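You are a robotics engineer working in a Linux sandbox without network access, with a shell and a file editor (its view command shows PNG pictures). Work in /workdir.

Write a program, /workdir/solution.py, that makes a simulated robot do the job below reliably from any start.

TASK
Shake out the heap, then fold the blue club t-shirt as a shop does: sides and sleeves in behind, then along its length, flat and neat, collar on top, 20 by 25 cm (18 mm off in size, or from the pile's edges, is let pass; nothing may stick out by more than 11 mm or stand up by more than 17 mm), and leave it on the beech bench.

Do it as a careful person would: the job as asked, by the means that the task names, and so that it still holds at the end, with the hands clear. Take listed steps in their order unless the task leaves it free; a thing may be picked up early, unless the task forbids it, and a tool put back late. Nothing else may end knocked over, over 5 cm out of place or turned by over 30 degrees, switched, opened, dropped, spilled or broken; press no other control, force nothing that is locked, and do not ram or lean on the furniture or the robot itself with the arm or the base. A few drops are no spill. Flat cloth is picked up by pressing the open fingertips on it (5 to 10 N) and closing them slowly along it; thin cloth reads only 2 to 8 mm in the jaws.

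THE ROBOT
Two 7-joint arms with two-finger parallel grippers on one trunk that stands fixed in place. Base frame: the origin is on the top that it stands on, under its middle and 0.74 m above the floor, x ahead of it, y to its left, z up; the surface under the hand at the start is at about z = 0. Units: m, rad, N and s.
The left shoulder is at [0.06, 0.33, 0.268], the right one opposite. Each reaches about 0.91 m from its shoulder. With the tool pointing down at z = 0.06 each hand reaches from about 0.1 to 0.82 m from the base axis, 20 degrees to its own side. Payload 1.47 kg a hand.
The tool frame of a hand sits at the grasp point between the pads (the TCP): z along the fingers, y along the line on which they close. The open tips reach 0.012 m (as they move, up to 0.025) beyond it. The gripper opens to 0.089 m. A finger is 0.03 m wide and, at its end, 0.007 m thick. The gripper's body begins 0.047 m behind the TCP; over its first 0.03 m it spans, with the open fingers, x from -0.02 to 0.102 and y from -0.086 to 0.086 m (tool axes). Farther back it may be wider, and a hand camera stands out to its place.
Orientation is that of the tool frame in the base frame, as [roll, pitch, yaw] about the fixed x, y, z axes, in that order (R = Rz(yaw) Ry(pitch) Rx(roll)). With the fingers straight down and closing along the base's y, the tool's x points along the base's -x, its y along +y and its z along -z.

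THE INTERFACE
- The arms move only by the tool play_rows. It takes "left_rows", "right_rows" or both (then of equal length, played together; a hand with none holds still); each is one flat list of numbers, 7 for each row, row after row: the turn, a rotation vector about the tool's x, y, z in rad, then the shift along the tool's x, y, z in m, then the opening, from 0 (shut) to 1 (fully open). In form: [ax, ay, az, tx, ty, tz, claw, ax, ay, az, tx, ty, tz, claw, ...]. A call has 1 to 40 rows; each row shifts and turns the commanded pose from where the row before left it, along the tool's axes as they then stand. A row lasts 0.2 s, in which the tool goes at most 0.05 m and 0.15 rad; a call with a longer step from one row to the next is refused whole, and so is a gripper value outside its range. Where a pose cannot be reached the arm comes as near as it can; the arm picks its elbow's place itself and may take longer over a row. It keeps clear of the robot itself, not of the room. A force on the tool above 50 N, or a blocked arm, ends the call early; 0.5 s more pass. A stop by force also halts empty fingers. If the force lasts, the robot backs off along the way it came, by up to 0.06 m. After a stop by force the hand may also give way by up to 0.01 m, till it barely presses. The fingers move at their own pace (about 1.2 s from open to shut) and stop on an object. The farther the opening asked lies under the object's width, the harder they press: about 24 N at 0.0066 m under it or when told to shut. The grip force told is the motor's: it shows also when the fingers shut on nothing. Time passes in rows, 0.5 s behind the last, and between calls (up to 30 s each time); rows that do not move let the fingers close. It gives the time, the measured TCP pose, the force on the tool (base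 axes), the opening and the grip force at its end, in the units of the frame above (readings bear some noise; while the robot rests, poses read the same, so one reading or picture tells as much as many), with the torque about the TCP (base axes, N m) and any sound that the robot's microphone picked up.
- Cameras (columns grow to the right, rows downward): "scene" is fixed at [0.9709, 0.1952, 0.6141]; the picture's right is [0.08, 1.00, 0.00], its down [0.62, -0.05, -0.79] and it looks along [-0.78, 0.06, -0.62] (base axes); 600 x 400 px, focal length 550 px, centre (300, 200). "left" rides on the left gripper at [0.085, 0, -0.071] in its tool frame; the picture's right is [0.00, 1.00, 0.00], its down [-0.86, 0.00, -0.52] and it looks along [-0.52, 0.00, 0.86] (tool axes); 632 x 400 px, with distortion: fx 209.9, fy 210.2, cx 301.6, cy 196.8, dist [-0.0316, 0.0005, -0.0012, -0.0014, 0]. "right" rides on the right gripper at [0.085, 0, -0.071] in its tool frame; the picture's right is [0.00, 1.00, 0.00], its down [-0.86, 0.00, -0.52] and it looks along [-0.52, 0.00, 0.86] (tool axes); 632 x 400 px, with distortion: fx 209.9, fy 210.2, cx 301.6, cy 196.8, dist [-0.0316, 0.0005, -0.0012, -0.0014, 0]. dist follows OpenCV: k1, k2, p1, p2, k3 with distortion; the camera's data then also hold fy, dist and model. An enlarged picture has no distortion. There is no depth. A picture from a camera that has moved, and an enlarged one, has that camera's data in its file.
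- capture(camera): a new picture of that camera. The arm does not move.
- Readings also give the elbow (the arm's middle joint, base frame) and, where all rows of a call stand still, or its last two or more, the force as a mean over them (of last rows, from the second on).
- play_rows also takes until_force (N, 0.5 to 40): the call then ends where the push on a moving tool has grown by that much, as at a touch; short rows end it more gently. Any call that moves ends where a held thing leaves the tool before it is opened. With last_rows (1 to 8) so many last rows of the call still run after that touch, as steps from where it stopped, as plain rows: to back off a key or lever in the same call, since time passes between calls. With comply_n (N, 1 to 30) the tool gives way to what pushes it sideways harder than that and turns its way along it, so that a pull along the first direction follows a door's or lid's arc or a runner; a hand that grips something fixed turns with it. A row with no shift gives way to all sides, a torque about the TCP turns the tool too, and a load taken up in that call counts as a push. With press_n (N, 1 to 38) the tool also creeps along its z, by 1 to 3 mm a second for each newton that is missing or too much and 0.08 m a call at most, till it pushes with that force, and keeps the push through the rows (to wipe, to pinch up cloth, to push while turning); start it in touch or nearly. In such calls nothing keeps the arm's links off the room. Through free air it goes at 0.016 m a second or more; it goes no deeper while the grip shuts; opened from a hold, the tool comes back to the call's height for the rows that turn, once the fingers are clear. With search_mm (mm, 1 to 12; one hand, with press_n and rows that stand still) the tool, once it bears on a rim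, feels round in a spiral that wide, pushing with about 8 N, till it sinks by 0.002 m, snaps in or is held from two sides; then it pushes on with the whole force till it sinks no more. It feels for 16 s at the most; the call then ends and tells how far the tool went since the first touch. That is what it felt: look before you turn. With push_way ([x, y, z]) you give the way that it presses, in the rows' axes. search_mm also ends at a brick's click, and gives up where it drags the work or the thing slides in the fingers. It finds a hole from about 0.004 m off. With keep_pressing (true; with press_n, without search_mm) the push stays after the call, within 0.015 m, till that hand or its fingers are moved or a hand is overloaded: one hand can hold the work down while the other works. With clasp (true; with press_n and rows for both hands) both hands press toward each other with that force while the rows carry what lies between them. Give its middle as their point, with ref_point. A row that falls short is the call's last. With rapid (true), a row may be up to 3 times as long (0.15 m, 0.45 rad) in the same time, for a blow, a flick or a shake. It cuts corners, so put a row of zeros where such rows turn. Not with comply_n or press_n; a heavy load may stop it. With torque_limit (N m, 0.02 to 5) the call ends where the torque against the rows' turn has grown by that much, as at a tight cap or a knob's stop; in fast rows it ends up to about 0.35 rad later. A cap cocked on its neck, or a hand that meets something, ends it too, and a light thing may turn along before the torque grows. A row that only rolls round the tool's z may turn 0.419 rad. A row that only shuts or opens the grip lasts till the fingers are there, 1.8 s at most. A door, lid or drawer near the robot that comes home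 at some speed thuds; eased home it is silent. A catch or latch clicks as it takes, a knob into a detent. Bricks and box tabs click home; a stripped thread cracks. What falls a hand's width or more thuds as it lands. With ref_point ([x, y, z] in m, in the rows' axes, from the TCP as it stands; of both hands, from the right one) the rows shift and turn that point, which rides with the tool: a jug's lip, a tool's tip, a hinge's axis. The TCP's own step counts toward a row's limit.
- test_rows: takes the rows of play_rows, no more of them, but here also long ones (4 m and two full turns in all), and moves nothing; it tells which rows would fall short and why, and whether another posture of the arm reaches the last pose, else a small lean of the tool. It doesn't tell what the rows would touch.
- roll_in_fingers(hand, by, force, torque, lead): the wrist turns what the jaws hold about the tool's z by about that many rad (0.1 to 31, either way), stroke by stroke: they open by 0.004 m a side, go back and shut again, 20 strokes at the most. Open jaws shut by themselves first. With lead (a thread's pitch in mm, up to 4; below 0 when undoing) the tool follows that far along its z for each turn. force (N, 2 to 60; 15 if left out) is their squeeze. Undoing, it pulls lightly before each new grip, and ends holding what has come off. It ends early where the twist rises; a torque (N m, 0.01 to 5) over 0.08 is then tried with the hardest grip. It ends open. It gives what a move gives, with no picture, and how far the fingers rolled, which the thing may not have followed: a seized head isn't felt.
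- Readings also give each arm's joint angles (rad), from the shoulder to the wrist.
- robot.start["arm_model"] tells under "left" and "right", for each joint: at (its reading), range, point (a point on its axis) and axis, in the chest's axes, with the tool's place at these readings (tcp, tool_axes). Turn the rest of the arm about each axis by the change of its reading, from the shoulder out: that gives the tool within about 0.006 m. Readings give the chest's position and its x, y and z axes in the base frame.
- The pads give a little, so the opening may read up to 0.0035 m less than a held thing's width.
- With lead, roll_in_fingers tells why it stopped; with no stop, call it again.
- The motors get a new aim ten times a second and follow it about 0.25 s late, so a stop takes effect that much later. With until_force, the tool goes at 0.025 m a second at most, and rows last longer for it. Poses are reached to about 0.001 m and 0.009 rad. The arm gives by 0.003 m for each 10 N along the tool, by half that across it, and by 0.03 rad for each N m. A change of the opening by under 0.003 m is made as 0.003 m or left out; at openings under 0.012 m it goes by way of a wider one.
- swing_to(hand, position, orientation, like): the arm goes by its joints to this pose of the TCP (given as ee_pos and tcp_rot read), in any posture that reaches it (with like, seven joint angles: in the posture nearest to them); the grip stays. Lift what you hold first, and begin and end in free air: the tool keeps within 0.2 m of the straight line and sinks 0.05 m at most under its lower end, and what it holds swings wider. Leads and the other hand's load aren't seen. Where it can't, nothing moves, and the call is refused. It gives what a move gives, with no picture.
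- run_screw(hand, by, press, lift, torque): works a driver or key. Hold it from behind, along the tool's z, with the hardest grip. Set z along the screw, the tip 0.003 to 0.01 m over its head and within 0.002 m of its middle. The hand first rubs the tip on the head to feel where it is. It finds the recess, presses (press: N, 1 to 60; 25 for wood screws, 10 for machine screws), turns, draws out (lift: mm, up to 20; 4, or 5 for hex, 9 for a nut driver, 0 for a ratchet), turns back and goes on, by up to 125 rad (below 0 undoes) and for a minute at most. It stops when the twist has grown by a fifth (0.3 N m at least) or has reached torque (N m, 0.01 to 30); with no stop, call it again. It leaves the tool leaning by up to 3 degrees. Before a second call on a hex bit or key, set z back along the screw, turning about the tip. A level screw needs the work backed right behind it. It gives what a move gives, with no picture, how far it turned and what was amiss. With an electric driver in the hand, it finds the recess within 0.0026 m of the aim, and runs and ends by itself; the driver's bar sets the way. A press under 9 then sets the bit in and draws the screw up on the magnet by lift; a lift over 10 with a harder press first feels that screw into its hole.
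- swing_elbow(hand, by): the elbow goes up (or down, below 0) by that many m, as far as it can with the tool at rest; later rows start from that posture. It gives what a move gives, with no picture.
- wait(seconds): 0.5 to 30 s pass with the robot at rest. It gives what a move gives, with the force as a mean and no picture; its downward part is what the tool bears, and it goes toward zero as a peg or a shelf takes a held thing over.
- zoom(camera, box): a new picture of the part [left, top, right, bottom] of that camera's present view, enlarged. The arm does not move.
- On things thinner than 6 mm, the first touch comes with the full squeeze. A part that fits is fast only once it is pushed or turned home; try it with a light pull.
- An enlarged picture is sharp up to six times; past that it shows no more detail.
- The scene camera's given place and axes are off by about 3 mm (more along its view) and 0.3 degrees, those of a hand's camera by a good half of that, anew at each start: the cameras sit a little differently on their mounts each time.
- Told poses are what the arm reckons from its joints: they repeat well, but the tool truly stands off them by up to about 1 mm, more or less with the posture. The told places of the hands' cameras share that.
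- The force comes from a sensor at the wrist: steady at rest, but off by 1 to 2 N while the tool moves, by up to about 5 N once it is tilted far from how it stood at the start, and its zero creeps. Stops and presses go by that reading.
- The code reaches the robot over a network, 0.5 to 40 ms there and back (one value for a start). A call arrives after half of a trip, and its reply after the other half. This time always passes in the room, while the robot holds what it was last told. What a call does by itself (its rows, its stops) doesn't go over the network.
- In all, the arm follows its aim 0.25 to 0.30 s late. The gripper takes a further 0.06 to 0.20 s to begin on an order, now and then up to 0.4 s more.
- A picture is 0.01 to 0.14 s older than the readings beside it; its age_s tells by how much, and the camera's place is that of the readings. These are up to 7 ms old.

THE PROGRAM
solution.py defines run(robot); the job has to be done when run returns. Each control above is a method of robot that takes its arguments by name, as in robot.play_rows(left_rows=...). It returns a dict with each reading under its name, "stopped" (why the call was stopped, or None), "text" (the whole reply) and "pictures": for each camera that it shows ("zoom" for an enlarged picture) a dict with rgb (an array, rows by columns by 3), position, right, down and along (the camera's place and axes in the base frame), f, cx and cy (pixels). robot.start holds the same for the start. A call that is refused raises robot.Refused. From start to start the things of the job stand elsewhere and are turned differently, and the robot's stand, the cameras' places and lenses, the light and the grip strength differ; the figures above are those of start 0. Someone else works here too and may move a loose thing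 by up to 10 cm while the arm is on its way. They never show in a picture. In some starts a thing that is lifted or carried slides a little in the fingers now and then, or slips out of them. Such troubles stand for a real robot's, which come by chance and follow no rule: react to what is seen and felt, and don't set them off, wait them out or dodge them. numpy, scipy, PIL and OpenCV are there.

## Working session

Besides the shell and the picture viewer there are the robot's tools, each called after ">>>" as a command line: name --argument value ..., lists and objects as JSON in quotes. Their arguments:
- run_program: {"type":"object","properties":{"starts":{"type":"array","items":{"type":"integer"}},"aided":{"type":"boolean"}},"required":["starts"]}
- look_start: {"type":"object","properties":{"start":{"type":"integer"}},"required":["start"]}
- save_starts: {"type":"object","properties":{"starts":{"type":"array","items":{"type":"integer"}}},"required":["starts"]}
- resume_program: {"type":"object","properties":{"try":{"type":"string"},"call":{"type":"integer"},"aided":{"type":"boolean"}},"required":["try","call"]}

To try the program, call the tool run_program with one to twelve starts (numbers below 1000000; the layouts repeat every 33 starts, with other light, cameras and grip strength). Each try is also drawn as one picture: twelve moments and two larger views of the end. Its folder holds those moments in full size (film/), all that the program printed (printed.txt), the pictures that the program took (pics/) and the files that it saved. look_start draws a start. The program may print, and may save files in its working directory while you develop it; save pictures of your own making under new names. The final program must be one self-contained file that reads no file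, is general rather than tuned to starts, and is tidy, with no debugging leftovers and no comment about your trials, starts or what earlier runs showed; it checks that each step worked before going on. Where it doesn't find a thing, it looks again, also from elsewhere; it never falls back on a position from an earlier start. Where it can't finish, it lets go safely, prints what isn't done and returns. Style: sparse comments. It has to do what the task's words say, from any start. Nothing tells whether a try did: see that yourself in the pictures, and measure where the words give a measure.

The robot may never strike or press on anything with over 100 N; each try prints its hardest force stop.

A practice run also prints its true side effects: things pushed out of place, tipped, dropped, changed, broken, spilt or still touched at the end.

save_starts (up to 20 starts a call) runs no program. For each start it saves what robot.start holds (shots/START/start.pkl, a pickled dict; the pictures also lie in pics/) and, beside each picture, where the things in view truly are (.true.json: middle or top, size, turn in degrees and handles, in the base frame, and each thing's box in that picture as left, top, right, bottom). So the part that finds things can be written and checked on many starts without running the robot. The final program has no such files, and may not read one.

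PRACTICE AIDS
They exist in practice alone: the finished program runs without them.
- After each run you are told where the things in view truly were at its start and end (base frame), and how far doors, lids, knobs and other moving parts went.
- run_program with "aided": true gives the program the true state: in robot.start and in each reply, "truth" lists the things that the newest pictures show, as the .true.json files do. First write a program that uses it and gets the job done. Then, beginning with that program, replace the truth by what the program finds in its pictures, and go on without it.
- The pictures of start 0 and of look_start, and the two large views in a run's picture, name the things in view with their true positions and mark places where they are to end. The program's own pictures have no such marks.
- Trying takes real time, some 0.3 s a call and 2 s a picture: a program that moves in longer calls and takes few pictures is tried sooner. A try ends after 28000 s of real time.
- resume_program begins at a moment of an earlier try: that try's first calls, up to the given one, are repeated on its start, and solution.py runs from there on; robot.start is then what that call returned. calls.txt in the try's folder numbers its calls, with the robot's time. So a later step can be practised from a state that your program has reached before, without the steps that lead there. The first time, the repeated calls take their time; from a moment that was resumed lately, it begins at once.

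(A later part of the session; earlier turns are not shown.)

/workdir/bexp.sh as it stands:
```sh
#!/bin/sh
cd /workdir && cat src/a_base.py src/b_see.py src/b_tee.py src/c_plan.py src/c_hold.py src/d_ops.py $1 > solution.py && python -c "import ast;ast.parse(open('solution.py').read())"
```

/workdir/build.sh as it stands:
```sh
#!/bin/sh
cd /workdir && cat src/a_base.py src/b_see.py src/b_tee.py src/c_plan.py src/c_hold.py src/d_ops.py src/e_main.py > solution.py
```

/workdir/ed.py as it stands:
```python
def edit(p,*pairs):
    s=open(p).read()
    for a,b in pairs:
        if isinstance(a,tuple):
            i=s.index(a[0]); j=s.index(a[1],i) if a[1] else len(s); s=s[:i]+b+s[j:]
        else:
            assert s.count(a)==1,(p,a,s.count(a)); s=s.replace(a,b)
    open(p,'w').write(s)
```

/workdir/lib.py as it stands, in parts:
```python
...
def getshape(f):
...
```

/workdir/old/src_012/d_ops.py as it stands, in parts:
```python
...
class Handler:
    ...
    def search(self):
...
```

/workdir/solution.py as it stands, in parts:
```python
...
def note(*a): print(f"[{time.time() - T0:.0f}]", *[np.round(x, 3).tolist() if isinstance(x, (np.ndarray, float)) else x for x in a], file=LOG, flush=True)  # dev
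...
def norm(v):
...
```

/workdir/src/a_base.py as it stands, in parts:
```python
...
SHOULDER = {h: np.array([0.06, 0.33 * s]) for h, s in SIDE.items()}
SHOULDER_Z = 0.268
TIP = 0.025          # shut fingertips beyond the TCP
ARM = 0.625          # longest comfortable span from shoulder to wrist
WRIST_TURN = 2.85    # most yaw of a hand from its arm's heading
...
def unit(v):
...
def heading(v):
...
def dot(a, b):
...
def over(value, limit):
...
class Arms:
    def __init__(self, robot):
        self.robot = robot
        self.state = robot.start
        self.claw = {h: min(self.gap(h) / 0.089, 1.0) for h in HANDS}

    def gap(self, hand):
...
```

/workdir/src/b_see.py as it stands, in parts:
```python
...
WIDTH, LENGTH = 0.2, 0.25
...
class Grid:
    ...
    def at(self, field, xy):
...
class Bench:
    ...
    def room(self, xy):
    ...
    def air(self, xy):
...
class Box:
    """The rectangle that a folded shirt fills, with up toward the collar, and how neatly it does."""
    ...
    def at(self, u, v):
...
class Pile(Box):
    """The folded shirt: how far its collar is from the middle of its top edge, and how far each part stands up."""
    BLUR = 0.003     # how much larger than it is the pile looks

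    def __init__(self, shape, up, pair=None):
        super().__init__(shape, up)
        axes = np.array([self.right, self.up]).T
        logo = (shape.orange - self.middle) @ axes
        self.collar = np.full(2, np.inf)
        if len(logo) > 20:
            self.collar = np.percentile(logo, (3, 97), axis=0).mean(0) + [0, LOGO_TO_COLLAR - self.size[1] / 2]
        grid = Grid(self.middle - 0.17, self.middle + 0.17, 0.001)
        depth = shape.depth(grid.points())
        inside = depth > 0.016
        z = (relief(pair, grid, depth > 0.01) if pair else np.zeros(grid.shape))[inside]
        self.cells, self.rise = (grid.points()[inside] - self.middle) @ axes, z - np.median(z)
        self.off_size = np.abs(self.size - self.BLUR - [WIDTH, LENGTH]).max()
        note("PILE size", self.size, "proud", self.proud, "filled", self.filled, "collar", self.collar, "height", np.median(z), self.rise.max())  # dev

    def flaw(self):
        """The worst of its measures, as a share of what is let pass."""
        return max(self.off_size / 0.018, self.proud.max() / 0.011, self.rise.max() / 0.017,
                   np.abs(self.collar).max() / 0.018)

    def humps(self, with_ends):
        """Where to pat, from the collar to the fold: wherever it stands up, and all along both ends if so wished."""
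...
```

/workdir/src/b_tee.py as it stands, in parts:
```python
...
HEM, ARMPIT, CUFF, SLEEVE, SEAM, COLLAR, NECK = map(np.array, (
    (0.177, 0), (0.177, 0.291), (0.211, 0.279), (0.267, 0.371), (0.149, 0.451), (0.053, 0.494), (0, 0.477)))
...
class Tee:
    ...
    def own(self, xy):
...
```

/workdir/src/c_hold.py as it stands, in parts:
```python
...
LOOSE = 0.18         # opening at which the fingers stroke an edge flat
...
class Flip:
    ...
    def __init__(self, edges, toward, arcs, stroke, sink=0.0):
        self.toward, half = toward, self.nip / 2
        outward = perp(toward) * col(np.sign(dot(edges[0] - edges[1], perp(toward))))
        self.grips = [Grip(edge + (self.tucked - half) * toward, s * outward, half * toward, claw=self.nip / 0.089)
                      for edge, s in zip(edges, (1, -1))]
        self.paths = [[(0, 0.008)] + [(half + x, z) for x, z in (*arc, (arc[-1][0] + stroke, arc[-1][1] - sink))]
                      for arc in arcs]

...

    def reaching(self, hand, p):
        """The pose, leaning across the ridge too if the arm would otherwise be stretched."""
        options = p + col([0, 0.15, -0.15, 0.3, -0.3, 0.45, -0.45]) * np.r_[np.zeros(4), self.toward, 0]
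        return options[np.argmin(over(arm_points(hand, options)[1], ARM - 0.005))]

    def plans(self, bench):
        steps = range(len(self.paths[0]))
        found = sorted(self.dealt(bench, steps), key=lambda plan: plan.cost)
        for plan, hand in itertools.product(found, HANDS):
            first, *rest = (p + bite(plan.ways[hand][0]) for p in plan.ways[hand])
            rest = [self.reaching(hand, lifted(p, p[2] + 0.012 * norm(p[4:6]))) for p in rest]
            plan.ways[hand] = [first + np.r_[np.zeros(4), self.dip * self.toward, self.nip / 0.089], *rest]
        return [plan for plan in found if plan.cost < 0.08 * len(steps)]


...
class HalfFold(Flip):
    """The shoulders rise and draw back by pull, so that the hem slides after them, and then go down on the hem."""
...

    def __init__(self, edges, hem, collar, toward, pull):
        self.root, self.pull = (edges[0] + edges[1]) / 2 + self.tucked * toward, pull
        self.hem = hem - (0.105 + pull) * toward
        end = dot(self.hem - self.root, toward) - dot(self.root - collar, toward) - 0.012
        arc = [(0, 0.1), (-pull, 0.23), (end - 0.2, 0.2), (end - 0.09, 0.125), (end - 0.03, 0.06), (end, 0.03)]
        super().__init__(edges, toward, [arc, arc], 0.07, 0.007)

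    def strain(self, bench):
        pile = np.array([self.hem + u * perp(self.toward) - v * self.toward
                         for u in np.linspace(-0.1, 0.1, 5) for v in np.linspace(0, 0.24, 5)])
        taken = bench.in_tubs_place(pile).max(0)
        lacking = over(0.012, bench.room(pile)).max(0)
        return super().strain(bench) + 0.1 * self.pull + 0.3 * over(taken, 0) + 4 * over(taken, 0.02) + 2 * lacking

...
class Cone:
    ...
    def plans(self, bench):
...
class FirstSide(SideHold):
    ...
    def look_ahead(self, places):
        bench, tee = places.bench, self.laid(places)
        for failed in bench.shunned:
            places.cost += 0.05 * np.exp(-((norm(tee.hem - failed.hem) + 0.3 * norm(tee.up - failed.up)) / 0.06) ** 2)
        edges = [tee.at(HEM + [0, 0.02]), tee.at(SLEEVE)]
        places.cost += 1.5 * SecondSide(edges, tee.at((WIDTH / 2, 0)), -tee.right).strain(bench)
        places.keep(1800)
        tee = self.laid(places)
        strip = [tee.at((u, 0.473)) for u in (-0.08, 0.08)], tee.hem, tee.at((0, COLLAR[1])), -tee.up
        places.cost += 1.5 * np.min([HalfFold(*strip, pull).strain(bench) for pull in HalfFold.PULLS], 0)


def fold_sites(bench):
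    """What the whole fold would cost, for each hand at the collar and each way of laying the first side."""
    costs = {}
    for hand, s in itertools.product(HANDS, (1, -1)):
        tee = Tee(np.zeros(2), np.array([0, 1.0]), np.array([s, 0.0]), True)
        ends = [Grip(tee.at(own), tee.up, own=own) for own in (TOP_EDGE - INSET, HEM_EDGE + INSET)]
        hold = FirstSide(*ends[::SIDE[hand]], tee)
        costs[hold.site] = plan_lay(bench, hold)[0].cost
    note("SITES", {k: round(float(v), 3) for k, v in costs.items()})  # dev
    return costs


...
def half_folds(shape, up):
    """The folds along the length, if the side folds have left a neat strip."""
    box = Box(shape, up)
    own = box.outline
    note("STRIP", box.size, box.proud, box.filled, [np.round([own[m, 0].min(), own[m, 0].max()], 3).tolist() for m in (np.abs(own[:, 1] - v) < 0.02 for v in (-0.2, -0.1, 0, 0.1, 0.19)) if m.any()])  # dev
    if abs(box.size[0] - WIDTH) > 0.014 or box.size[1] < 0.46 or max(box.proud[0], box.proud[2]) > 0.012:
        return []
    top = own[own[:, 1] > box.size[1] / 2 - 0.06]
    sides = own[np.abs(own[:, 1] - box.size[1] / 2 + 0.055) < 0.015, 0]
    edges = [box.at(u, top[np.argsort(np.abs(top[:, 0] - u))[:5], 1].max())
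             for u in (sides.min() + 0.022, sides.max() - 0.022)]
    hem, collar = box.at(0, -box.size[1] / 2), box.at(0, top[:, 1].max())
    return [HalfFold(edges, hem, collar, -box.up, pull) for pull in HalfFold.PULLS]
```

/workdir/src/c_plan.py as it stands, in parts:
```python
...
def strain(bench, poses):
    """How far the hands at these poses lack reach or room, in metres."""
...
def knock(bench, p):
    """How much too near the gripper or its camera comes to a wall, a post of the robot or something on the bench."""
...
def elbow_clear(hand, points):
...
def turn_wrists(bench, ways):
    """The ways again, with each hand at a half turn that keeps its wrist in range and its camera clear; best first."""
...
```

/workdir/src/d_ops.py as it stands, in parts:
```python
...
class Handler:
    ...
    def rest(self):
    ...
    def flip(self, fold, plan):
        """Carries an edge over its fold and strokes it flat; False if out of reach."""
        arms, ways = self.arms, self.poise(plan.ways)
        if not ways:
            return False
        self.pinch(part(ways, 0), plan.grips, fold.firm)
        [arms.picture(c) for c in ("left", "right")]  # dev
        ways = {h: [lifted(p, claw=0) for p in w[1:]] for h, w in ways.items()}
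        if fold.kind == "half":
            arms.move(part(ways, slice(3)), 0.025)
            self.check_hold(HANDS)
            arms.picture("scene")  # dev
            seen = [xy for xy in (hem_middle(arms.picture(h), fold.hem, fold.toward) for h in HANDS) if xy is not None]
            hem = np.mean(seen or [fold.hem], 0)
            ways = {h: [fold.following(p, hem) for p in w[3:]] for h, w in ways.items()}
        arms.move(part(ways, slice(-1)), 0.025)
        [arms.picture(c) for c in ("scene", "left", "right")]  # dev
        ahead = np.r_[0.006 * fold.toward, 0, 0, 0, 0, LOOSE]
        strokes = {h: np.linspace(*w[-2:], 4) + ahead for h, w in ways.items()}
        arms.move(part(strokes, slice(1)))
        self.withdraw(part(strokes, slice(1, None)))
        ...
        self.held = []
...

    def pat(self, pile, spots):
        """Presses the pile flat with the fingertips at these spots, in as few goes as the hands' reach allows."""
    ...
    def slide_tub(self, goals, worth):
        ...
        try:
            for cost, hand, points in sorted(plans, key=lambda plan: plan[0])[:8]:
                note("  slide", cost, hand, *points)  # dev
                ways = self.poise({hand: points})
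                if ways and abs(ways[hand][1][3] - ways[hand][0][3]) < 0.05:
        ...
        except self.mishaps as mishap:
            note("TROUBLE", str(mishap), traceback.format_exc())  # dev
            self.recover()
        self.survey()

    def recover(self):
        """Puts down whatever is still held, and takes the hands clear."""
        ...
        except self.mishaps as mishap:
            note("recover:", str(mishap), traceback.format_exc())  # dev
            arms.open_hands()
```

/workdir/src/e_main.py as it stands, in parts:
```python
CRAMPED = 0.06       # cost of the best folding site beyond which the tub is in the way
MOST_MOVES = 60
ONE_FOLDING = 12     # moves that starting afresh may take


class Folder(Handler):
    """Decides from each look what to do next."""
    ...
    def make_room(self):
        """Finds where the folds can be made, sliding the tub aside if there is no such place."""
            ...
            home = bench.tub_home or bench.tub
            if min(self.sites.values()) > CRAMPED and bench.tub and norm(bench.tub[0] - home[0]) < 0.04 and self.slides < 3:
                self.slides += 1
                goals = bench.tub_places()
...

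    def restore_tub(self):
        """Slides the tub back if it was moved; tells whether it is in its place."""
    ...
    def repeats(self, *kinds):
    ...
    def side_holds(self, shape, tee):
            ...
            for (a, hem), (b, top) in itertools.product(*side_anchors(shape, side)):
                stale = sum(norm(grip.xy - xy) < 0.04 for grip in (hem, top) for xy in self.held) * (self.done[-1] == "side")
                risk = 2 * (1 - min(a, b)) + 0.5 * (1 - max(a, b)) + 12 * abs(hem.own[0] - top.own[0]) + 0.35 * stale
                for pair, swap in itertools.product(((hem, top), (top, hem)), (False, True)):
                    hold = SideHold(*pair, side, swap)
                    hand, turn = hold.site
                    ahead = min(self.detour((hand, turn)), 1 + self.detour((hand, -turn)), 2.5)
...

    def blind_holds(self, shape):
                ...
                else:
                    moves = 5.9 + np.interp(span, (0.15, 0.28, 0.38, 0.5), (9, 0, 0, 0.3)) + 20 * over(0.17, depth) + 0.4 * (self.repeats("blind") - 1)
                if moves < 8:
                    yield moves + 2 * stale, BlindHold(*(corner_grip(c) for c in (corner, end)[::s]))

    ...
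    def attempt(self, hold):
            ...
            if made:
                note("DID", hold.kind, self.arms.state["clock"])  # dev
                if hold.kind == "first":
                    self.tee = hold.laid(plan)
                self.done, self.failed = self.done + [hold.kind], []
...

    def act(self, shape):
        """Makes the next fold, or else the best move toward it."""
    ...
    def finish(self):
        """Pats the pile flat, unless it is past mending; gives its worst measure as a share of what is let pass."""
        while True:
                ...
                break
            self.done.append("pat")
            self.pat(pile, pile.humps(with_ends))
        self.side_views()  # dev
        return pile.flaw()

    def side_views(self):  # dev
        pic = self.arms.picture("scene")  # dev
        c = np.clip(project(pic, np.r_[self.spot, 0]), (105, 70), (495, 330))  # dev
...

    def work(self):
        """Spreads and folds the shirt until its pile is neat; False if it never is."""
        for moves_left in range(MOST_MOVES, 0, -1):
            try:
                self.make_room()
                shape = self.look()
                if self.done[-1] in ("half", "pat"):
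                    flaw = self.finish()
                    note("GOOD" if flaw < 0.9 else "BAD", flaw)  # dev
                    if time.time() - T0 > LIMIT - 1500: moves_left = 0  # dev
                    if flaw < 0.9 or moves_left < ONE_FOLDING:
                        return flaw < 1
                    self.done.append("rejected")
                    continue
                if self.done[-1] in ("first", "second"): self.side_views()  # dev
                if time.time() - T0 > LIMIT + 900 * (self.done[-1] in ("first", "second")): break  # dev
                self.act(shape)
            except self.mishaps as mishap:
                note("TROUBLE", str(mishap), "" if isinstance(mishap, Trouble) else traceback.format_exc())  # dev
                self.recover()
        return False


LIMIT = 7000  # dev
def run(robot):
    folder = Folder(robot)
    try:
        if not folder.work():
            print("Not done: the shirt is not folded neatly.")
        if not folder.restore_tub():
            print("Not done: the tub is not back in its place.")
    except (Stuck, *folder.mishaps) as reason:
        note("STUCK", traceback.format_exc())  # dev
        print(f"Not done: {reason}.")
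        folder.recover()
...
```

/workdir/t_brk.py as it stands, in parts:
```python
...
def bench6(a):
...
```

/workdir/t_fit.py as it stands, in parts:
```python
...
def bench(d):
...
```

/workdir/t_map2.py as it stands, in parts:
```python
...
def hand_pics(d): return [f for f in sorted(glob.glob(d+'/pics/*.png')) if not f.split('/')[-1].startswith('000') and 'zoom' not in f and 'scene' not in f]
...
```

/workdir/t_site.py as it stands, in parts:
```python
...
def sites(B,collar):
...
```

```bash
cd /workdir && cat t_map2.py | head -12; ls runs/030_start108/pics | grep -E "(left|right).png" | head -30 | tr '\n' ' '; cat > t_unreach.py <<'E'
from t_brk import *
def check(a,look):
    B=bench6(a); d=a.split(':')[0]
    shape,t=getshape(f'runs/{d}/look{look:02d}.pkl'); up=unit(np.array(t['neck'][:2])-shape.middle)
    for fold in half_folds(shape,up):
        print('pull',fold.pull,'strain',round(float(fold.strain(B)),3))
        for plan in fold.plans(B):
            print('  cost %.3f'%plan.cost,'turned',len(turn_wrists(B,plan.ways)))
            for h,pts in plan.ways.items():
                for half in (-2,-1,0,1,2):
                    T=np.array(pts)+[0,0,0,half*np.pi,0,0,0]; out=heading(T[:,:2]-SHOULDER[h]); tw=np.abs(T[:,3]-out)
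                    if tw[0]>WRIST_TURN: continue
                    T[:,3]=np.clip(T[:,3],out-WRIST_TURN,out+WRIST_TURN)
                    print('     ',h,half,'twist',tw.round(1).tolist(),'knock',knock(B,T).round(3).tolist(),elbow_clear(h,T))
if __name__=='__main__':
    for a in sys.argv[1:]:
        a,l=a.split('/'); print('==',a); check(a,int(l))
E
python t_unreach.py 030_start114/7 030_start108:8/11 2>&1 | cut -c1-200 | head -90
```

```text
from lib import *
from t_map import true_bench
def hand_pics(d): return [f for f in sorted(glob.glob(d+'/pics/*.png')) if not f.split('/')[-1].startswith('000') and 'zoom' not in f and 'scene' not in f]
if __name__=='__main__':
    ims=[]
    for a in sys.argv[1:]:
        d,*k=a.split(':'); k=int(k[0]) if k else 0; fs=hand_pics('runs/'+d)
        B=Bench([load(f) for f in fs[:6]])
        if k: B=Bench([load(f) for f in fs[k:k+6]],B)
        v=np.dstack([B.solid*150+(B.wall_field<0)*100,B.free*200,B.shirt*255+(B.top&~B.shirt)*60]).astype(np.uint8)
        cv2.polylines(v,[np.rint(B.grid.index(true_bench(int(d.split('start')[1])))[:,::-1]).astype(np.int32)],True,(255,255,255),1)
        if B.tub:
000_left.png 000_right.png 004_left.png 005_right.png 008_left.png 009_right.png 013_left.png 014_right.png 021_left.png 022_right.png 033_left.png 034_right.png 038_left.png 039_right.png 043_left.png 044_right.png 048_left.png 050_right.png 067_left.png 070_right.png 089_left.png 094_right.png 113_right.png 120_left.png 139_right.png 144_left.png 165_left.png 170_right.png 183_left.png 184_right.png == 030_start114
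pull 0 strain 0.211
  cost 0.339 turned 0
      left 0 twist [2.1, 2.1, 2.1, 2.0, 2.0, 1.9, 1.9, 1.9] knock [0.018, 0.0, 0.0, 0.0, 0.0, 0.0, 0.0, 0.0] True
      left 1 twist [1.0, 1.1, 1.1, 1.1, 1.2, 1.2, 1.2, 1.3] knock [0.026, 0.0, 0.0, 0.0, 0.0, 0.0, 0.0, 0.0] True
      right 0 twist [0.4, 0.4, 0.4, 0.3, 0.1, 0.0, 0.0, 0.2] knock [0.0, 0.0, 0.0, 0.0, 0.0, 0.0, 0.0, 0.0] True
      right 1 twist [2.7, 2.8, 2.8, 2.8, 3.0, 3.1, 3.2, 3.3] knock [0.0, 0.0, 0.0, 0.0, 0.0, 0.0, 0.0, 0.0] True
  cost 0.492 turned 0
      left -1 twist [2.3, 2.3, 2.3, 2.2, 2.1, 2.1, 2.1, 2.0] knock [0.0, 0.0, 0.0, 0.0, 0.0, 0.0, 0.0, 0.0] True
      left 0 twist [0.8, 0.8, 0.8, 0.9, 1.0, 1.0, 1.1, 1.1] knock [0.0, 0.0, 0.0, 0.0, 0.0, 0.0, 0.0, 0.0] True
      right 1 twist [0.5, 0.5, 0.5, 0.4, 0.2, 0.0, 0.0, 0.2] knock [0.026, 0.0, 0.0, 0.0, 0.0, 0.0, 0.0, 0.0] True
      right 2 twist [2.6, 2.6, 2.6, 2.7, 3.0, 3.1, 3.2, 3.3] knock [0.018, 0.0, 0.0, 0.0, 0.0, 0.0, 0.0, 0.0] True
pull 0.05 strain 0.109
  cost 0.120 turned 0
      left -1 twist [2.3, 2.3, 2.4, 2.3, 2.2, 2.1, 2.1, 2.1] knock [0.0, 0.0, 0.0, 0.0, 0.0, 0.0, 0.0, 0.0] True
      left 0 twist [0.8, 0.8, 0.8, 0.8, 1.0, 1.0, 1.0, 1.1] knock [0.0, 0.0, 0.0, 0.0, 0.0, 0.0, 0.0, 0.0] True
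      right 1 twist [0.5, 0.5, 0.6, 0.5, 0.3, 0.2, 0.1, 0.1] knock [0.026, 0.0, 0.0, 0.0, 0.0, 0.0, 0.0, 0.0] True
      right 2 twist [2.6, 2.6, 2.6, 2.6, 2.9, 3.0, 3.1, 3.2] knock [0.018, 0.0, 0.0, 0.0, 0.0, 0.0, 0.0, 0.0] True
  cost 0.186 turned 0
      left 0 twist [2.1, 2.1, 2.1, 2.1, 2.0, 1.9, 1.9, 1.9] knock [0.018, 0.0, 0.0, 0.0, 0.0, 0.0, 0.0, 0.0] True
      left 1 twist [1.0, 1.1, 1.0, 1.1, 1.2, 1.2, 1.2, 1.2] knock [0.026, 0.0, 0.0, 0.0, 0.0, 0.0, 0.0, 0.0] True
      right 0 twist [0.4, 0.4, 0.4, 0.4, 0.2, 0.1, 0.0, 0.1] knock [0.0, 0.0, 0.0, 0.0, 0.0, 0.0, 0.0, 0.0] True
      right 1 twist [2.7, 2.8, 2.7, 2.8, 2.9, 3.0, 3.1, 3.2] knock [0.0, 0.0, 0.0, 0.0, 0.0, 0.0, 0.0, 0.0] True
pull 0.1 strain 0.056
  cost 0.062 turned 0
      left -1 twist [2.3, 2.3, 2.4, 2.4, 2.2, 2.2, 2.2, 2.1] knock [0.0, 0.0, 0.0, 0.0, 0.0, 0.0, 0.0, 0.0] True
      left 0 twist [0.8, 0.8, 0.7, 0.8, 0.9, 1.0, 1.0, 1.0] knock [0.0, 0.0, 0.0, 0.0, 0.0, 0.0, 0.0, 0.0] True
      right 1 twist [0.5, 0.5, 0.7, 0.6, 0.4, 0.3, 0.2, 0.0] knock [0.026, 0.0, 0.0, 0.0, 0.0, 0.0, 0.0, 0.0] True
      right 2 twist [2.6, 2.6, 2.5, 2.6, 2.8, 2.9, 2.9, 3.1] knock [0.018, 0.0, 0.0, 0.0, 0.0, 0.0, 0.0, 0.0] True
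  cost 0.115 turned 0
      left 0 twist [2.1, 2.1, 2.2, 2.1, 2.0, 2.0, 2.0, 1.9] knock [0.018, 0.0, 0.0, 0.0, 0.0, 0.0, 0.0, 0.0] True
      left 1 twist [1.0, 1.1, 0.9, 1.0, 1.1, 1.2, 1.2, 1.2] knock [0.026, 0.0, 0.0, 0.0, 0.0, 0.0, 0.0, 0.0] True
      right 0 twist [0.4, 0.4, 0.5, 0.5, 0.3, 0.2, 0.1, 0.0] knock [0.0, 0.0, 0.0, 0.0, 0.0, 0.0, 0.0, 0.0] True
      right 1 twist [2.7, 2.8, 2.6, 2.7, 2.9, 3.0, 3.0, 3.1] knock [0.0, 0.0, 0.0, 0.0, 0.0, 0.0, 0.0, 0.0] True
== 030_start108:8
pull 0 strain 0.343
  cost 0.461 turned 0
      left -2 twist [2.6, 2.7, 2.7, 2.8, 3.1, 3.2, 3.3, 3.5] knock [0.013, 0.0, 0.0, 0.0, 0.0, 0.0, 0.0, 0.0] True
      left -1 twist [0.5, 0.4, 0.4, 0.3, 0.1, 0.1, 0.2, 0.3] knock [0.013, 0.0, 0.0, 0.0, 0.0, 0.0, 0.0, 0.0] True
      right 0 twist [1.0, 1.0, 1.0, 1.1, 1.2, 1.2, 1.2, 1.2] knock [0.0, 0.0, 0.0, 0.0, 0.0, 0.0, 0.0, 0.0] True
      right 1 twist [2.1, 2.1, 2.1, 2.1, 2.0, 2.0, 1.9, 1.9] knock [0.0, 0.0, 0.0, 0.0, 0.0, 0.0, 0.0, 0.0] True
  cost 0.507 turned 0
      left -1 twist [2.8, 2.8, 2.8, 2.9, 3.1, 3.2, 3.3, 3.4] knock [0.0, 0.0, 0.0, 0.0, 0.0, 0.0, 0.0, 0.0] True
      left 0 twist [0.4, 0.3, 0.3, 0.2, 0.0, 0.1, 0.1, 0.3] knock [0.0, 0.0, 0.0, 0.0, 0.0, 0.0, 0.0, 0.0] True
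      right -1 twist [1.3, 1.3, 1.3, 1.3, 1.4, 1.4, 1.4, 1.4] knock [0.013, 0.0, 0.0, 0.0, 0.0, 0.0, 0.0, 0.0] True
      right 0 twist [1.9, 1.9, 1.9, 1.8, 1.8, 1.8, 1.8, 1.7] knock [0.013, 0.0, 0.0, 0.0, 0.0, 0.0, 0.0, 0.0] True
pull 0.05 strain 0.104
  cost 0.114 turned 0
      left -2 twist [2.6, 2.7, 2.6, 2.7, 2.9, 3.1, 3.2, 3.3] knock [0.013, 0.0, 0.0, 0.0, 0.0, 0.0, 0.0, 0.0] True
      left -1 twist [0.5, 0.4, 0.5, 0.4, 0.2, 0.1, 0.0, 0.2] knock [0.013, 0.0, 0.0, 0.0, 0.0, 0.0, 0.0, 0.0] True
      right 0 twist [1.0, 1.0, 1.0, 1.0, 1.1, 1.2, 1.2, 1.2] knock [0.0, 0.0, 0.0, 0.0, 0.0, 0.0, 0.0, 0.0] True
      right 1 twist [2.1, 2.1, 2.2, 2.1, 2.0, 2.0, 2.0, 1.9] knock [0.0, 0.0, 0.0, 0.0, 0.0, 0.0, 0.0, 0.0] True
  cost 0.249 turned 0
      left -1 twist [2.8, 2.8, 2.7, 2.8, 3.0, 3.1, 3.2, 3.3] knock [0.0, 0.0, 0.0, 0.0, 0.0, 0.0, 0.0, 0.0] True
      left 0 twist [0.4, 0.3, 0.4, 0.3, 0.1, 0.0, 0.0, 0.2] knock [0.0, 0.0, 0.0, 0.0, 0.0, 0.0, 0.0, 0.0] True
      right -1 twist [1.3, 1.3, 1.2, 1.3, 1.3, 1.4, 1.4, 1.4] knock [0.013, 0.0, 0.0, 0.0, 0.0, 0.0, 0.0, 0.0] True
      right 0 twist [1.9, 1.9, 1.9, 1.9, 1.8, 1.8, 1.8, 1.8] knock [0.013, 0.0, 0.0, 0.0, 0.0, 0.0, 0.0, 0.0] True
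pull 0.1 strain 0.046
  cost 0.052 turned 0
      left -2 twist [2.6, 2.7, 2.5, 2.6, 2.8, 3.0, 3.0, 3.2] knock [0.013, 0.0, 0.0, 0.0, 0.0, 0.0, 0.0, 0.0] True
      left -1 twist [0.5, 0.4, 0.6, 0.5, 0.3, 0.2, 0.1, 0.1] knock [0.013, 0.0, 0.0, 0.0, 0.0, 0.0, 0.0, 0.0] True
      right 0 twist [1.0, 1.0, 0.9, 1.0, 1.1, 1.1, 1.1, 1.2] knock [0.0, 0.0, 0.0, 0.0, 0.0, 0.0, 0.0, 0.0] True
      right 1 twist [2.1, 2.1, 2.2, 2.2, 2.1, 2.0, 2.0, 2.0] knock [0.0, 0.0, 0.0, 0.0, 0.0, 0.0, 0.0, 0.0] True
  cost 0.155 turned 0
      left -1 twist [2.8, 2.8, 2.7, 2.7, 2.9, 3.0, 3.1, 3.2] knock [0.0, 0.0, 0.0, 0.0, 0.0, 0.0, 0.0, 0.0] True
      left 0 twist [0.4, 0.3, 0.5, 0.4, 0.2, 0.1, 0.0, 0.1] knock [0.0, 0.0, 0.0, 0.0, 0.0, 0.0, 0.0, 0.0] True
      right -1 twist [1.3, 1.3, 1.2, 1.2, 1.3, 1.3, 1.4, 1.4] knock [0.013, 0.0, 0.0, 0.0, 0.0, 0.0, 0.0, 0.0] True
      right 0 twist [1.9, 1.9, 1.9, 1.9, 1.8, 1.8, 1.8, 1.8] knock [0.013, 0.0, 0.0, 0.0, 0.0, 0.0, 0.0, 0.0] True
```

```bash
cd /workdir && cp -r src old/src_030b && python - <<'E'
from ed import edit
edit('src/d_ops.py',
('''        ahead = np.r_[0.006 * fold.toward, 0, 0, 0, 0, LOOSE]
        strokes = {h: np.linspace(*w[-2:], 4) + ahead for h, w in ways.items()}
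''','''        strokes = {h: np.linspace(*w[-2:], 4) + fold.loosened(arms.gap(h)) for h, w in ways.items()}
'''))
edit('src/c_hold.py',
('''    def reaching(self, hand, p):''','''    def loosened(self, gap):
        """The change of pose that frees a ridge this thick while the rear finger stays where it is."""
        opening = np.clip(4.3 * gap, LOOSE * JAWS, 0.036)
        return np.r_[(opening - gap) / 2 * self.toward, np.zeros(4), opening / JAWS]

    def reaching(self, hand, p):'''),
('claw=self.nip / 0.089)','claw=self.nip / JAWS)'),
('self.dip * self.toward, self.nip / 0.089]','self.dip * self.toward, self.nip / JAWS]'),
('def __init__(self, edges, hem, collar, toward, pull):','def __init__(self, edges, hem, neck, toward, pull):'),
('- dot(self.root - collar, toward) - 0.012','- dot(self.root - neck, toward) - 0.02'),
('''        lacking = over(0.012, bench.room(pile)).max(0)
''','''        lacking = (over(0.012, bench.room(pile)) + 0.25 * over(0.04, bench.air(pile))).max(0)
'''),
('''strip = [tee.at((u, 0.473)) for u in (-0.08, 0.08)], tee.hem, tee.at((0, COLLAR[1])), -tee.up''',
 '''strip = [tee.at((u, COLLAR[1])) for u in (-0.08, 0.08)], tee.hem, tee.at(NECK + [0, 0.02]), -tee.up'''),
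('''    hem, collar = box.at(0, -box.size[1] / 2), box.at(0, top[:, 1].max())
    return [HalfFold(edges, hem, collar,''','''    hem, neck = box.at(0, -box.size[1] / 2), box.at(0, top[np.abs(top[:, 0]) < 0.03, 1].min())
    return [HalfFold(edges, hem, neck,'''))
edit('src/a_base.py',
('''TIP = 0.025 ''','''JAWS = 0.089         # widest opening
TIP = 0.025 '''),
('self.gap(h) / 0.089','self.gap(h) / JAWS'))
edit('src/b_see.py',
('''    BLUR = 0.003     # how much larger than it is the pile looks
''','''    BLUR = 0.003     # how much wider than it is the pile looks
'''),
('np.abs(self.size - self.BLUR - [WIDTH, LENGTH]).max()','np.abs(self.size - [WIDTH + self.BLUR, LENGTH]).max()'))
E
cat t_neck.py t_sites.py | head -60; grep -h SITES runs/030_*/log.txt | cut -c1-120 | head -5
```

```text
from lib import *
for f in sorted(glob.glob('runs/%s_*/pile*.pkl'%sys.argv[1])):
    whole,pair,up,T=pickle.load(open(f,'rb')); t=shirt(T); s=Shape(whole,pair,.012); b=Pile(s,up)
    A=np.array([b.right,b.up]).T; o=lambda p:((np.array(p)[...,:2]-b.middle)@A)
    c=o(t['corners']); n=o(t['neck']); h=o(t['own_corners'][:2]); top=c[c[:,1]>0,1]; bot=c[c[:,1]<0,1]
    print(f[5:].replace('start','').replace('.pkl',''),'size',b.size.round(3),'true top',(top-b.size[1]/2).round(3),'bot',(bot+b.size[1]/2).round(3),'sides',(np.sort(c[:,0])-np.array([-1,-1,1,1])*b.size[0]/2).round(3),'neck',(n-[0,b.size[1]/2]).round(3),'hem',(h[:,1]-b.size[1]/2).round(3),'collar',b.collar.round(3),'z',t['top_z'])
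from lib import *
from t_map import true_bench
def bench_of(d):
    c='/tmp/bench2_%s.pkl'%d.replace('/','_')
    if os.path.exists(c):
        B=Bench.__new__(Bench); B.__dict__=pickle.load(open(c,'rb')); B.grid=Grid(*WORLD,.005); return B
    B=Bench(survey_pics(d)); pickle.dump({k:v for k,v in B.__dict__.items() if k!='grid'},open(c,'wb')); return B
def moved(B,to):
    import copy; B=copy.copy(B); xy=B.grid.points()
    was=beyond_tub(xy-B.tub[0],B.tub[1])<.06; now=beyond_tub(xy-to,B.tub[1])<.004
    B.free=(B.free|was&B.top)&~(beyond_tub(xy-to,B.tub[1])<.012); B.solid=B.solid&~was|now
    B.room_field,B.air_field=B.grid.depth(B.free),B.grid.depth(~B.solid); B.tub=[to,B.tub[1]]; return B
def park(B):
    goals=B.tub_places(); plans=[]
    for cost,hand,first,last in plan_tub(B,goals):
        c=cost-norm(goals-WORK_SPOT); plans.append((c.min(),cost[c.argmin()],hand,goals[c.argmin()]))
    return min(plans,key=lambda p:p[0])
def draw(B,txt,polys=()):
    v=np.ascontiguousarray(np.dstack([B.solid*120,B.free*120,B.free*0]).astype(np.uint8)); P=lambda p: tuple(int(x) for x in B.grid.index(p)[::-1])
    for pts,c in polys: cv2.fillPoly(v,[np.array([P(p) for p in pts])],c)
    v=np.ascontiguousarray(v[::-1,::-1][20:250,40:350]); cv2.putText(v,txt,(2,12),0,.45,(255,255,255),1); return v
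def best_site(B,site):
    for hand,s in itertools.product(HANDS,(1,-1)):
        tee=Tee(np.zeros(2),np.array([0,1.0]),np.array([s,0.0]),True)
        ends=[Grip(tee.at(own),tee.up,own=own) for own in (TOP_EDGE-INSET,HEM_EDGE+INSET)]
        hold=FirstSide(*ends[::SIDE[hand]],tee)
        if hold.site==site: return hold.laid(plan_lay(B,hold)[0])
if __name__=='__main__':
    ims=[]
    for d in [d for a in sys.argv[1:] for d in sorted(glob.glob('runs/'+a))]:
        B=bench_of(d); t=time.time(); S=fold_sites(B); print(d,{k[0][0]+str(k[1]):round(float(v),3) for k,v in S.items()},round(time.time()-t,1))
        if min(S.values())>CRAMPED:
            p=park(B); B.tub_home=B.tub; B=moved(B,p[3]); S=fold_sites(B); print('   parked',p,B.tub_home[0],{k[0][0]+str(k[1]):round(float(v),3) for k,v in S.items()})
        site=min(S,key=S.get); tee=best_site(B,site)
        ims.append(draw(B,'%s %s %.3f'%(d[14:],site,S[site]),[(tee.at(np.c_[np.maximum(TEE[:,0],-.1),TEE[:,1]]),(90,130,255))]))
    save(grid(ims,6))
[142] SITES {('left', 1): 0.02, ('left', -1): 0.053, ('right', -1): 0.073, ('right', 1): 0.1}
[5348] SITES {('left', 1): 0.02, ('left', -1): 0.058, ('right', -1): 0.073, ('right', 1): 0.1}
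[145] SITES {('left', 1): 0.375, ('left', -1): 0.459, ('right', -1): 1.513, ('right', 1): 0.556}
[310] SITES {('left', 1): 0.325, ('left', -1): 0.196, ('right', -1): 0.234, ('right', 1): 0.461}
[135] SITES {('left', 1): 0.0, ('left', -1): 0.04, ('right', -1): 0.051, ('right', 1): 0.029}
```

```bash
cd /workdir && python - <<'E'
from ed import edit
edit('src/c_hold.py',
(('''        strip = [tee.at((u, COLLAR[1]))''','''

def fold_sites'''),'''        left, neck, right = (tee.at((u, COLLAR[1])) for u in (-0.08, 0, 0.08))
        halves = [HalfFold([left, right], tee.hem, neck, -tee.up, pull) for pull in HalfFold.PULLS]
        places.cost += 1.5 * np.min([half.strain(bench) for half in halves], 0)
'''))
E
cat > t_sites2.py <<'E'
from t_brk import *
for d in sorted(glob.glob('runs/030_*')):
    log=open(d+'/log.txt').read().split('\n'); old=[l for l in log if 'SITES' in l]; slid=any('  slide' in l for l in log)
    a=d[5:]; fs=hand_pics(d)
    B=bench6(a); S=fold_sites(B); fmt=lambda S:{k[0][0]+str(k[1]):round(float(v),3) for k,v in S.items()}
    print(a,int(a[9:])%33,fmt(S),'| old',old[0].split('SITES')[1].replace("'",'').replace('left','l').replace('right','r'),flush=True)
    if slid:
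        B=bench6(a+':8'); print('     slid',fmt(fold_sites(B)),'| old',old[1].split('SITES')[1].replace("'",'').replace('left','l').replace('right','r'),B.tub[0].round(2),flush=True)
E
python t_sites2.py
```

```text
030_start100 1 {'l1': 0.052, 'l-1': 0.067, 'r-1': 0.083, 'r1': 0.144} | old  {(l, 1): 0.02, (l, -1): 0.053, (r, -1): 0.073, (r, 1): 0.1}
030_start101 2 {'l1': 0.386, 'l-1': 0.511, 'r-1': 1.551, 'r1': 0.567} | old  {(l, 1): 0.375, (l, -1): 0.459, (r, -1): 1.513, (r, 1): 0.556}
     slid {'l1': 0.335, 'l-1': 0.217, 'r-1': 0.4, 'r1': 0.493} | old  {(l, 1): 0.325, (l, -1): 0.196, (r, -1): 0.234, (r, 1): 0.461} [ 0.14 -0.63]
030_start104 5 {'l1': 0.006, 'l-1': 0.045, 'r-1': 0.059, 'r1': 0.033} | old  {(l, 1): 0.0, (l, -1): 0.04, (r, -1): 0.051, (r, 1): 0.029}
030_start105 6 {'l1': 0.385, 'l-1': 0.472, 'r-1': 1.043, 'r1': 0.538} | old  {(l, 1): 0.376, (l, -1): 0.365, (r, -1): 1.01, (r, 1): 0.52}
     slid {'l1': 0.335, 'l-1': 0.19, 'r-1': 0.401, 'r1': 0.493} | old  {(l, 1): 0.318, (l, -1): 0.186, (r, -1): 0.234, (r, 1): 0.461} [ 0.18 -0.7 ]
030_start108 9 {'l1': 0.706, 'l-1': 1.224, 'r-1': 0.128, 'r1': 0.415} | old  {(l, 1): 0.617, (l, -1): 0.804, (r, -1): 0.112, (r, 1): 0.194}
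     slid {'l1': 0.15, 'l-1': 0.12, 'r-1': 0.085, 'r1': 0.074} | old  {(l, 1): 0.115, (l, -1): 0.108, (r, -1): 0.056, (r, 1): 0.07} [ 0.16 -0.17]
030_start112 13 {'l1': 0.388, 'l-1': 0.338, 'r-1': 0.1, 'r1': 0.074} | old  {(l, 1): 0.327, (l, -1): 0.277, (r, -1): 0.077, (r, 1): 0.07}
     slid {'l1': 0.116, 'l-1': 0.225, 'r-1': 0.058, 'r1': 0.024} | old  {(l, 1): 0.097, (l, -1): 0.18, (r, -1): 0.052, (r, 1): 0.014} [ 0.29 -0.28]
030_start114 15 {'l1': 0.075, 'l-1': 0.077, 'r-1': 0.163, 'r1': 0.157} | old  {(l, 1): 0.052, (l, -1): 0.063, (r, -1): 0.152, (r, 1): 0.12}
030_start118 19 {'l1': 0.823, 'l-1': 1.663, 'r-1': 1.478, 'r1': 0.869} | old  {(l, 1): 0.743, (l, -1): 1.596, (r, -1): 1.42, (r, 1): 0.842}
     slid {'l1': 0.319, 'l-1': 0.183, 'r-1': 0.378, 'r1': 0.499} | old  {(l, 1): 0.321, (l, -1): 0.174, (r, -1): 0.234, (r, 1): 0.45} [ 0.18 -0.66]
030_start119 20 {'l1': 0.321, 'l-1': 0.515, 'r-1': 0.091, 'r1': 0.114} | old  {(l, 1): 0.246, (l, -1): 0.372, (r, -1): 0.074, (r, 1): 0.077}
     slid {'l1': 0.129, 'l-1': 0.167, 'r-1': 0.053, 'r1': 0.027} | old  {(l, 1): 0.123, (l, -1): 0.131, (r, -1): 0.049, (r, 1): 0.019} [ 0.32 -0.28]
030_start124 25 {'l1': 0.956, 'l-1': 1.545, 'r-1': 2.032, 'r1': 0.976} | old  {(l, 1): 0.883, (l, -1): 1.562, (r, -1): 1.877, (r, 1): 0.918}
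     slid {'l1': 0.336, 'l-1': 0.231, 'r-1': 0.378, 'r1': 0.505} | old  {(l, 1): 0.327, (l, -1): 0.196, (r, -1): 0.234, (r, 1): 0.478} [ 0.17 -0.66]
030_start128 29 {'l1': 0.405, 'l-1': 0.203, 'r-1': 0.77, 'r1': 0.365} | old  {(l, 1): 0.322, (l, -1): 0.124, (r, -1): 0.643, (r, 1): 0.352}
     slid {'l1': 0.032, 'l-1': 0.059, 'r-1': 0.048, 'r1': 0.023} | old  {(l, 1): 0.014, (l, -1): 0.053, (r, -1): 0.044, (r, 1): 0.013} [0.3  0.38]
030_start99 0 {'l1': 0.662, 'l-1': 1.52, 'r-1': 0.134, 'r1': 0.371} | old  {(l, 1): 0.523, (l, -1): 1.028, (r, -1): 0.114, (r, 1): 0.284}
     slid {'l1': 0.295, 'l-1': 0.22, 'r-1': 0.068, 'r1': 0.074} | old  {(l, 1): 0.251, (l, -1): 0.179, (r, -1): 0.056, (r, 1): 0.067} [ 0.3  -0.24]
```

```bash
cd /workdir && cat > t_neck2.py <<'E'
from lib import *
import re
for d in sorted(glob.glob('runs/030_*')):
    look=None
    for l in open(d+'/log.txt'):
        m=re.search(r'LOOK (\d+) ',l)
        if m: look=int(m[1])
        if 'DID half' in l:
            shape,t=getshape(f'{d}/look{look:02d}.pkl'); up=unit(np.array(t['neck'][:2])-shape.middle); b=Box(shape,up); own=b.outline
            top=own[own[:,1]>b.size[1]/2-.06]; neck=top[np.abs(top[:,0])<.03,1].min(); tn=dot(np.array(t['neck'][:2])-b.middle,b.up)
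            print(d[9:],look,'tips-neck %.3f seen-true neck %.3f  len to neck %.3f'%(top[:,1].max()-neck,neck-tn,neck+b.size[1]/2))
E
python t_neck2.py
```

```text
start100 10 tips-neck 0.014 seen-true neck -0.002  len to neck 0.473
start100 24 tips-neck 0.015 seen-true neck -0.003  len to neck 0.474
start101 12 tips-neck 0.018 seen-true neck -0.002  len to neck 0.475
start101 24 tips-neck 0.016 seen-true neck -0.002  len to neck 0.475
start104 11 tips-neck 0.017 seen-true neck 0.002  len to neck 0.469
start105 7 tips-neck 0.018 seen-true neck -0.003  len to neck 0.473
start108 14 tips-neck 0.018 seen-true neck -0.007  len to neck 0.474
start108 24 tips-neck 0.020 seen-true neck -0.007  len to neck 0.472
start112 7 tips-neck 0.013 seen-true neck -0.001  len to neck 0.474
start114 10 tips-neck 0.015 seen-true neck -0.001  len to neck 0.473
start114 27 tips-neck 0.017 seen-true neck -0.002  len to neck 0.471
start118 11 tips-neck 0.017 seen-true neck 0.002  len to neck 0.479
start119 13 tips-neck 0.013 seen-true neck -0.001  len to neck 0.475
start119 24 tips-neck 0.017 seen-true neck -0.001  len to neck 0.472
start124 7 tips-neck 0.021 seen-true neck -0.003  len to neck 0.470
start128 6 tips-neck 0.020 seen-true neck -0.004  len to neck 0.467
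start128 16 tips-neck 0.016 seen-true neck -0.001  len to neck 0.477
start99 7 tips-neck 0.014 seen-true neck 0.002  len to neck 0.469
start99 14 tips-neck 0.017 seen-true neck 0.001  len to neck 0.471
```

```bash
cd /workdir && python - <<'E'
from ed import edit
edit('src/e_main.py',
(('    def work(self):',None),'''    def work(self):
        """Spreads and folds the shirt until its pile is neat, at first asking for some margin; False if it never is."""
        for moves in range(MOST_MOVES):
            try:
                self.make_room()
                shape = self.look()
                if self.done[-1] in ("first", "second"): self.side_views()  # dev
                if self.done[-1] not in ("half", "pat"):
                    self.act(shape)
                    continue
                pile = self.finish()
                print(pile)
                if pile.flaw() < np.interp(moves, (20, 45), (0.8, 1)) or moves > MOST_MOVES - ONE_FOLDING:
                    return pile.flaw() < 1
                self.done.append("rejected")
            except self.mishaps as mishap:
                note("TROUBLE", str(mishap), "" if isinstance(mishap, Trouble) else traceback.format_exc())  # dev
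                print(f"Looking again: {mishap}.")
                self.recover()
        return False


def run(robot):
    folder = Folder(robot)
    try:
        print("The shirt is folded." if folder.work() else "Not done: the shirt is not folded neatly.")
        if not folder.restore_tub():
            print("Not done: the tub is not back in its place.")
    except (Stuck, *folder.mishaps) as reason:
        note("STUCK", traceback.format_exc())  # dev
        print(f"Not done: {reason}.")
        folder.recover()
    folder.rest()
'''),
('''"""Pats the pile flat, unless it is past mending; gives its worst measure as a share of what is let pass."""''',
 '''"""Pats the pile flat, unless it is past mending, and gives it as last measured."""'''),
('''                break
            self.done.append("pat")
            self.pat(pile, pile.humps(with_ends))
        self.side_views()  # dev
        return pile.flaw()
''','''                self.side_views()  # dev
                return pile
            self.done.append("pat")
            self.pat(pile, pile.humps(with_ends))
'''),
('''                note("DID", hold.kind, self.arms.state["clock"])  # dev
''','''                note("DID", hold.kind, self.arms.state["clock"])  # dev
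                print(f"{MOVES[hold.kind]} at {self.arms.state['clock']:.0f} s.")
'''),
('''ONE_FOLDING = 12     # moves that starting afresh may take
''','''ONE_FOLDING = 12     # moves that starting afresh may take
MOVES = {"cone": "Shaken out by one point", "blind": "Shaken out by two corners", "side": "Shaken out by one side",
         "first": "First side folded", "second": "Second side folded", "half": "Folded along its length"}
'''),
('''            if min(self.sites.values()) > CRAMPED and bench.tub and norm(bench.tub[0] - home[0]) < 0.04 and self.slides < 3:
''','''            unmoved = bench.tub and norm(bench.tub[0] - home[0]) < 0.04
            if min(self.sites.values()) > CRAMPED and unmoved and self.slides < 3:
'''),
('''                stale = sum(norm(grip.xy - xy) < 0.04 for grip in (hem, top) for xy in self.held) * (self.done[-1] == "side")
                risk = 2 * (1 - min(a, b)) + 0.5 * (1 - max(a, b)) + 12 * abs(hem.own[0] - top.own[0]) + 0.35 * stale
''','''                risk = 2 * (1 - min(a, b)) + 0.5 * (1 - max(a, b)) + 12 * abs(hem.own[0] - top.own[0])
                if self.done[-1] == "side":
                    risk += 0.35 * sum(norm(grip.xy - xy) < 0.04 for grip in (hem, top) for xy in self.held)
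'''),
('''                    moves = 5.9 + np.interp(span, (0.15, 0.28, 0.38, 0.5), (9, 0, 0, 0.3)) + 20 * over(0.17, depth) + 0.4 * (self.repeats("blind") - 1)
''','''                    moves = (5.9 + np.interp(span, (0.15, 0.28, 0.38, 0.5), (9, 0, 0, 0.3)) + 20 * over(0.17, depth)
                             + 0.4 * (self.repeats("blind") - 1))
'''))
edit('src/b_see.py',
('''    def flaw(self):''','''    def __str__(self):
        return ("The pile measures {:.0f} by {:.0f} mm, sticks out by {:.0f} and stands up by {:.0f}; its collar is "
                "{:.0f} and {:.0f} off.").format(*1000 * np.r_[self.size, self.proud.max(), self.rise.max(), self.collar])

    def flaw(self):'''))
edit('src/d_ops.py',
('''            for cost, hand, points in sorted(plans, key=lambda plan: plan[0])[:8]:
                note("  slide", cost, hand, *points)  # dev
''','''            for _, hand, points in sorted(plans, key=lambda plan: plan[0])[:8]:
                note("  slide", _, hand, *points)  # dev
'''),
('''            note("TROUBLE", str(mishap), traceback.format_exc())  # dev
''','''            note("TROUBLE", str(mishap), traceback.format_exc())  # dev
            print(f"Letting go of the tub: {mishap}.")
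'''),
('''            note("recover:", str(mishap), traceback.format_exc())  # dev
''','''            note("recover:", str(mishap), traceback.format_exc())  # dev
            print(f"Opening the hands where they are: {mishap}.")
'''))
E
cat > final.sh <<'E'
#!/bin/sh
cd /workdir && ./build.sh && python - <<'P'
import re
s=open('solution.py').read()
s=''.join(l for l in s.splitlines(True) if not l.rstrip().endswith('# dev'))
s=re.sub(r'\n\n\n+(    +\S)',r'\n\n\1',s)
s=re.sub(r'\n{4,}','\n\n\n',s)
open('solution.py','w').write(s)
P
E
chmod +x final.sh && ./final.sh && python -c "import solution" && wc solution.py && awk 'length>120{print FILENAME":"NR": "length": "$0}' solution.py; grep -n "note\|pickle\|truth\|time\.\|traceback" solution.py; python -m pyflakes solution.py
```

```text
 1829 10900 87569 solution.py
solution.py:166: 122:                 if "until_force" not in options or "limit" in self.state["stopped"] or "blocked" in self.state["stopped"]:
solution.py:309: 128:         inside, outside = (cv2.distanceTransform(m.astype(np.uint8), cv2.DIST_L2, cv2.DIST_MASK_PRECISE) for m in (mask, ~mask))
solution.py:431: 121:                 vote &= np.min([beyond_tub(xy + z * ray - place[0], place[1]) for z in (0, TUB_Z / 2, TUB_Z)], 0) > 0.006
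solution.py:454: 121:         fits = cv2.erode(clear.astype(np.uint8), (beyond_tub(offsets, turn) < 0.005).astype(np.uint8), borderValue=0) > 0
solution.py:549: 127:         peaks = np.flatnonzero((turn >= min(least, turn.max())) & (turn == ndimage.maximum_filter1d(turn, k + 1, mode="wrap")))
solution.py:615: 122:                 "{:.0f} and {:.0f} off.").format(*1000 * np.r_[self.size, self.proud.max(), self.rise.max(), self.collar])
solution.py:655: 136: TEE_DEPTH = TEE_GRID.depth(cv2.fillPoly(np.zeros(TEE_GRID.shape, np.uint8), [np.rint(TEE_GRID.index(TEE)[:, ::-1]).astype(int)], 1) > 0)
solution.py:751: 128:     points = ([shoulder + (elbow - shoulder) * t for t in (0.4, 0.7)] + [elbow + (wrist - elbow) * t for t in (0, 0.35, 0.7, 1)]
solution.py:763: 127:         body = over(0.12, norm(flat - points[..., 2:] * MAST).min(-1)) + over(0.21, norm(flat - SHOULDER[other(hand)]).min(-1))
solution.py:780: 123:     """Poses at (xy, z, ridge) for each hand, leaning only along the ridge so that both fingers are level; their strain."""
solution.py:942: 129:     """Where one hand should trail the hanging shirt out, so that one of the takers reaches its head, the other hand its tail."""
solution.py:946: 126:     places.need_room([(a, b, 1) for a, b in ((0, 0.13), (0.06, 0.25), (-0.06, 0.25), (0.08, 0.42), (-0.08, 0.42), (0, CONE))])
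solution.py:1029: 136:             cost = sum(np.min([awkwardness(bench, h, w + [0, 0, 0, turn, 0, 0, 0]) for turn in self.turns], 0) for h, w in ways.items())
solution.py:1248: 123:     hem = [edge_anchor(shape, tee, np.array([u, 0])) for u in (0.075, 0.1, 0.125, 0.15)] + [corner_anchor(shape, tee, HEM)]
solution.py:1249: 121:     top = [edge_anchor(shape, tee, np.array([u, np.interp(u, (0.066, SEAM[0], SLEEVE[0]), (0.478, SEAM[1], SLEEVE[1]))]))
solution.py:1257: 125:     stretches = ((v < 0.002) & (u > -0.03), (np.abs(u - HEM[0]) < 0.002) & (v < 0.27), (v > 0.43) & (u > -0.03) & (u < 0.18))
solution.py:1396: 123:             first, second = (pose(xy + s * SIDE[hand] * perp(out), 0.3, heading(out), 0.3 * out, 1) for s in (0.06, -0.06))
solution.py:1398: 125:                     or not self.go({other(hand): resting(other(hand), 0.9), hand: first}) or not arms.can({hand: [second]})):
solution.py:1420: 124:         """Presses the fingers on the cloth and shuts them; a hand that gathers too little tries again beside that place."""
solution.py:1459: 127:             ways[hand] = [pose(p[:2] + t * wipe, z, p[3], p[4:6], claw) for t in ((0.1, 0.3, 0.65, 1) if wipe.any() else (0,))]
solution.py:1475: 122:         points = [start, airborne(hand, start[:2] + unit(toward) * min(0.1, norm(toward)), max(start[2], 0.25), start[3]),
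solution.py:1503: 127:             steps = [(middle + share * (shaken - middle) + SIDE[hand] * width / 2 * perp(way(before + turn * share)), z, share)
python3.13: No module named pyflakes
```

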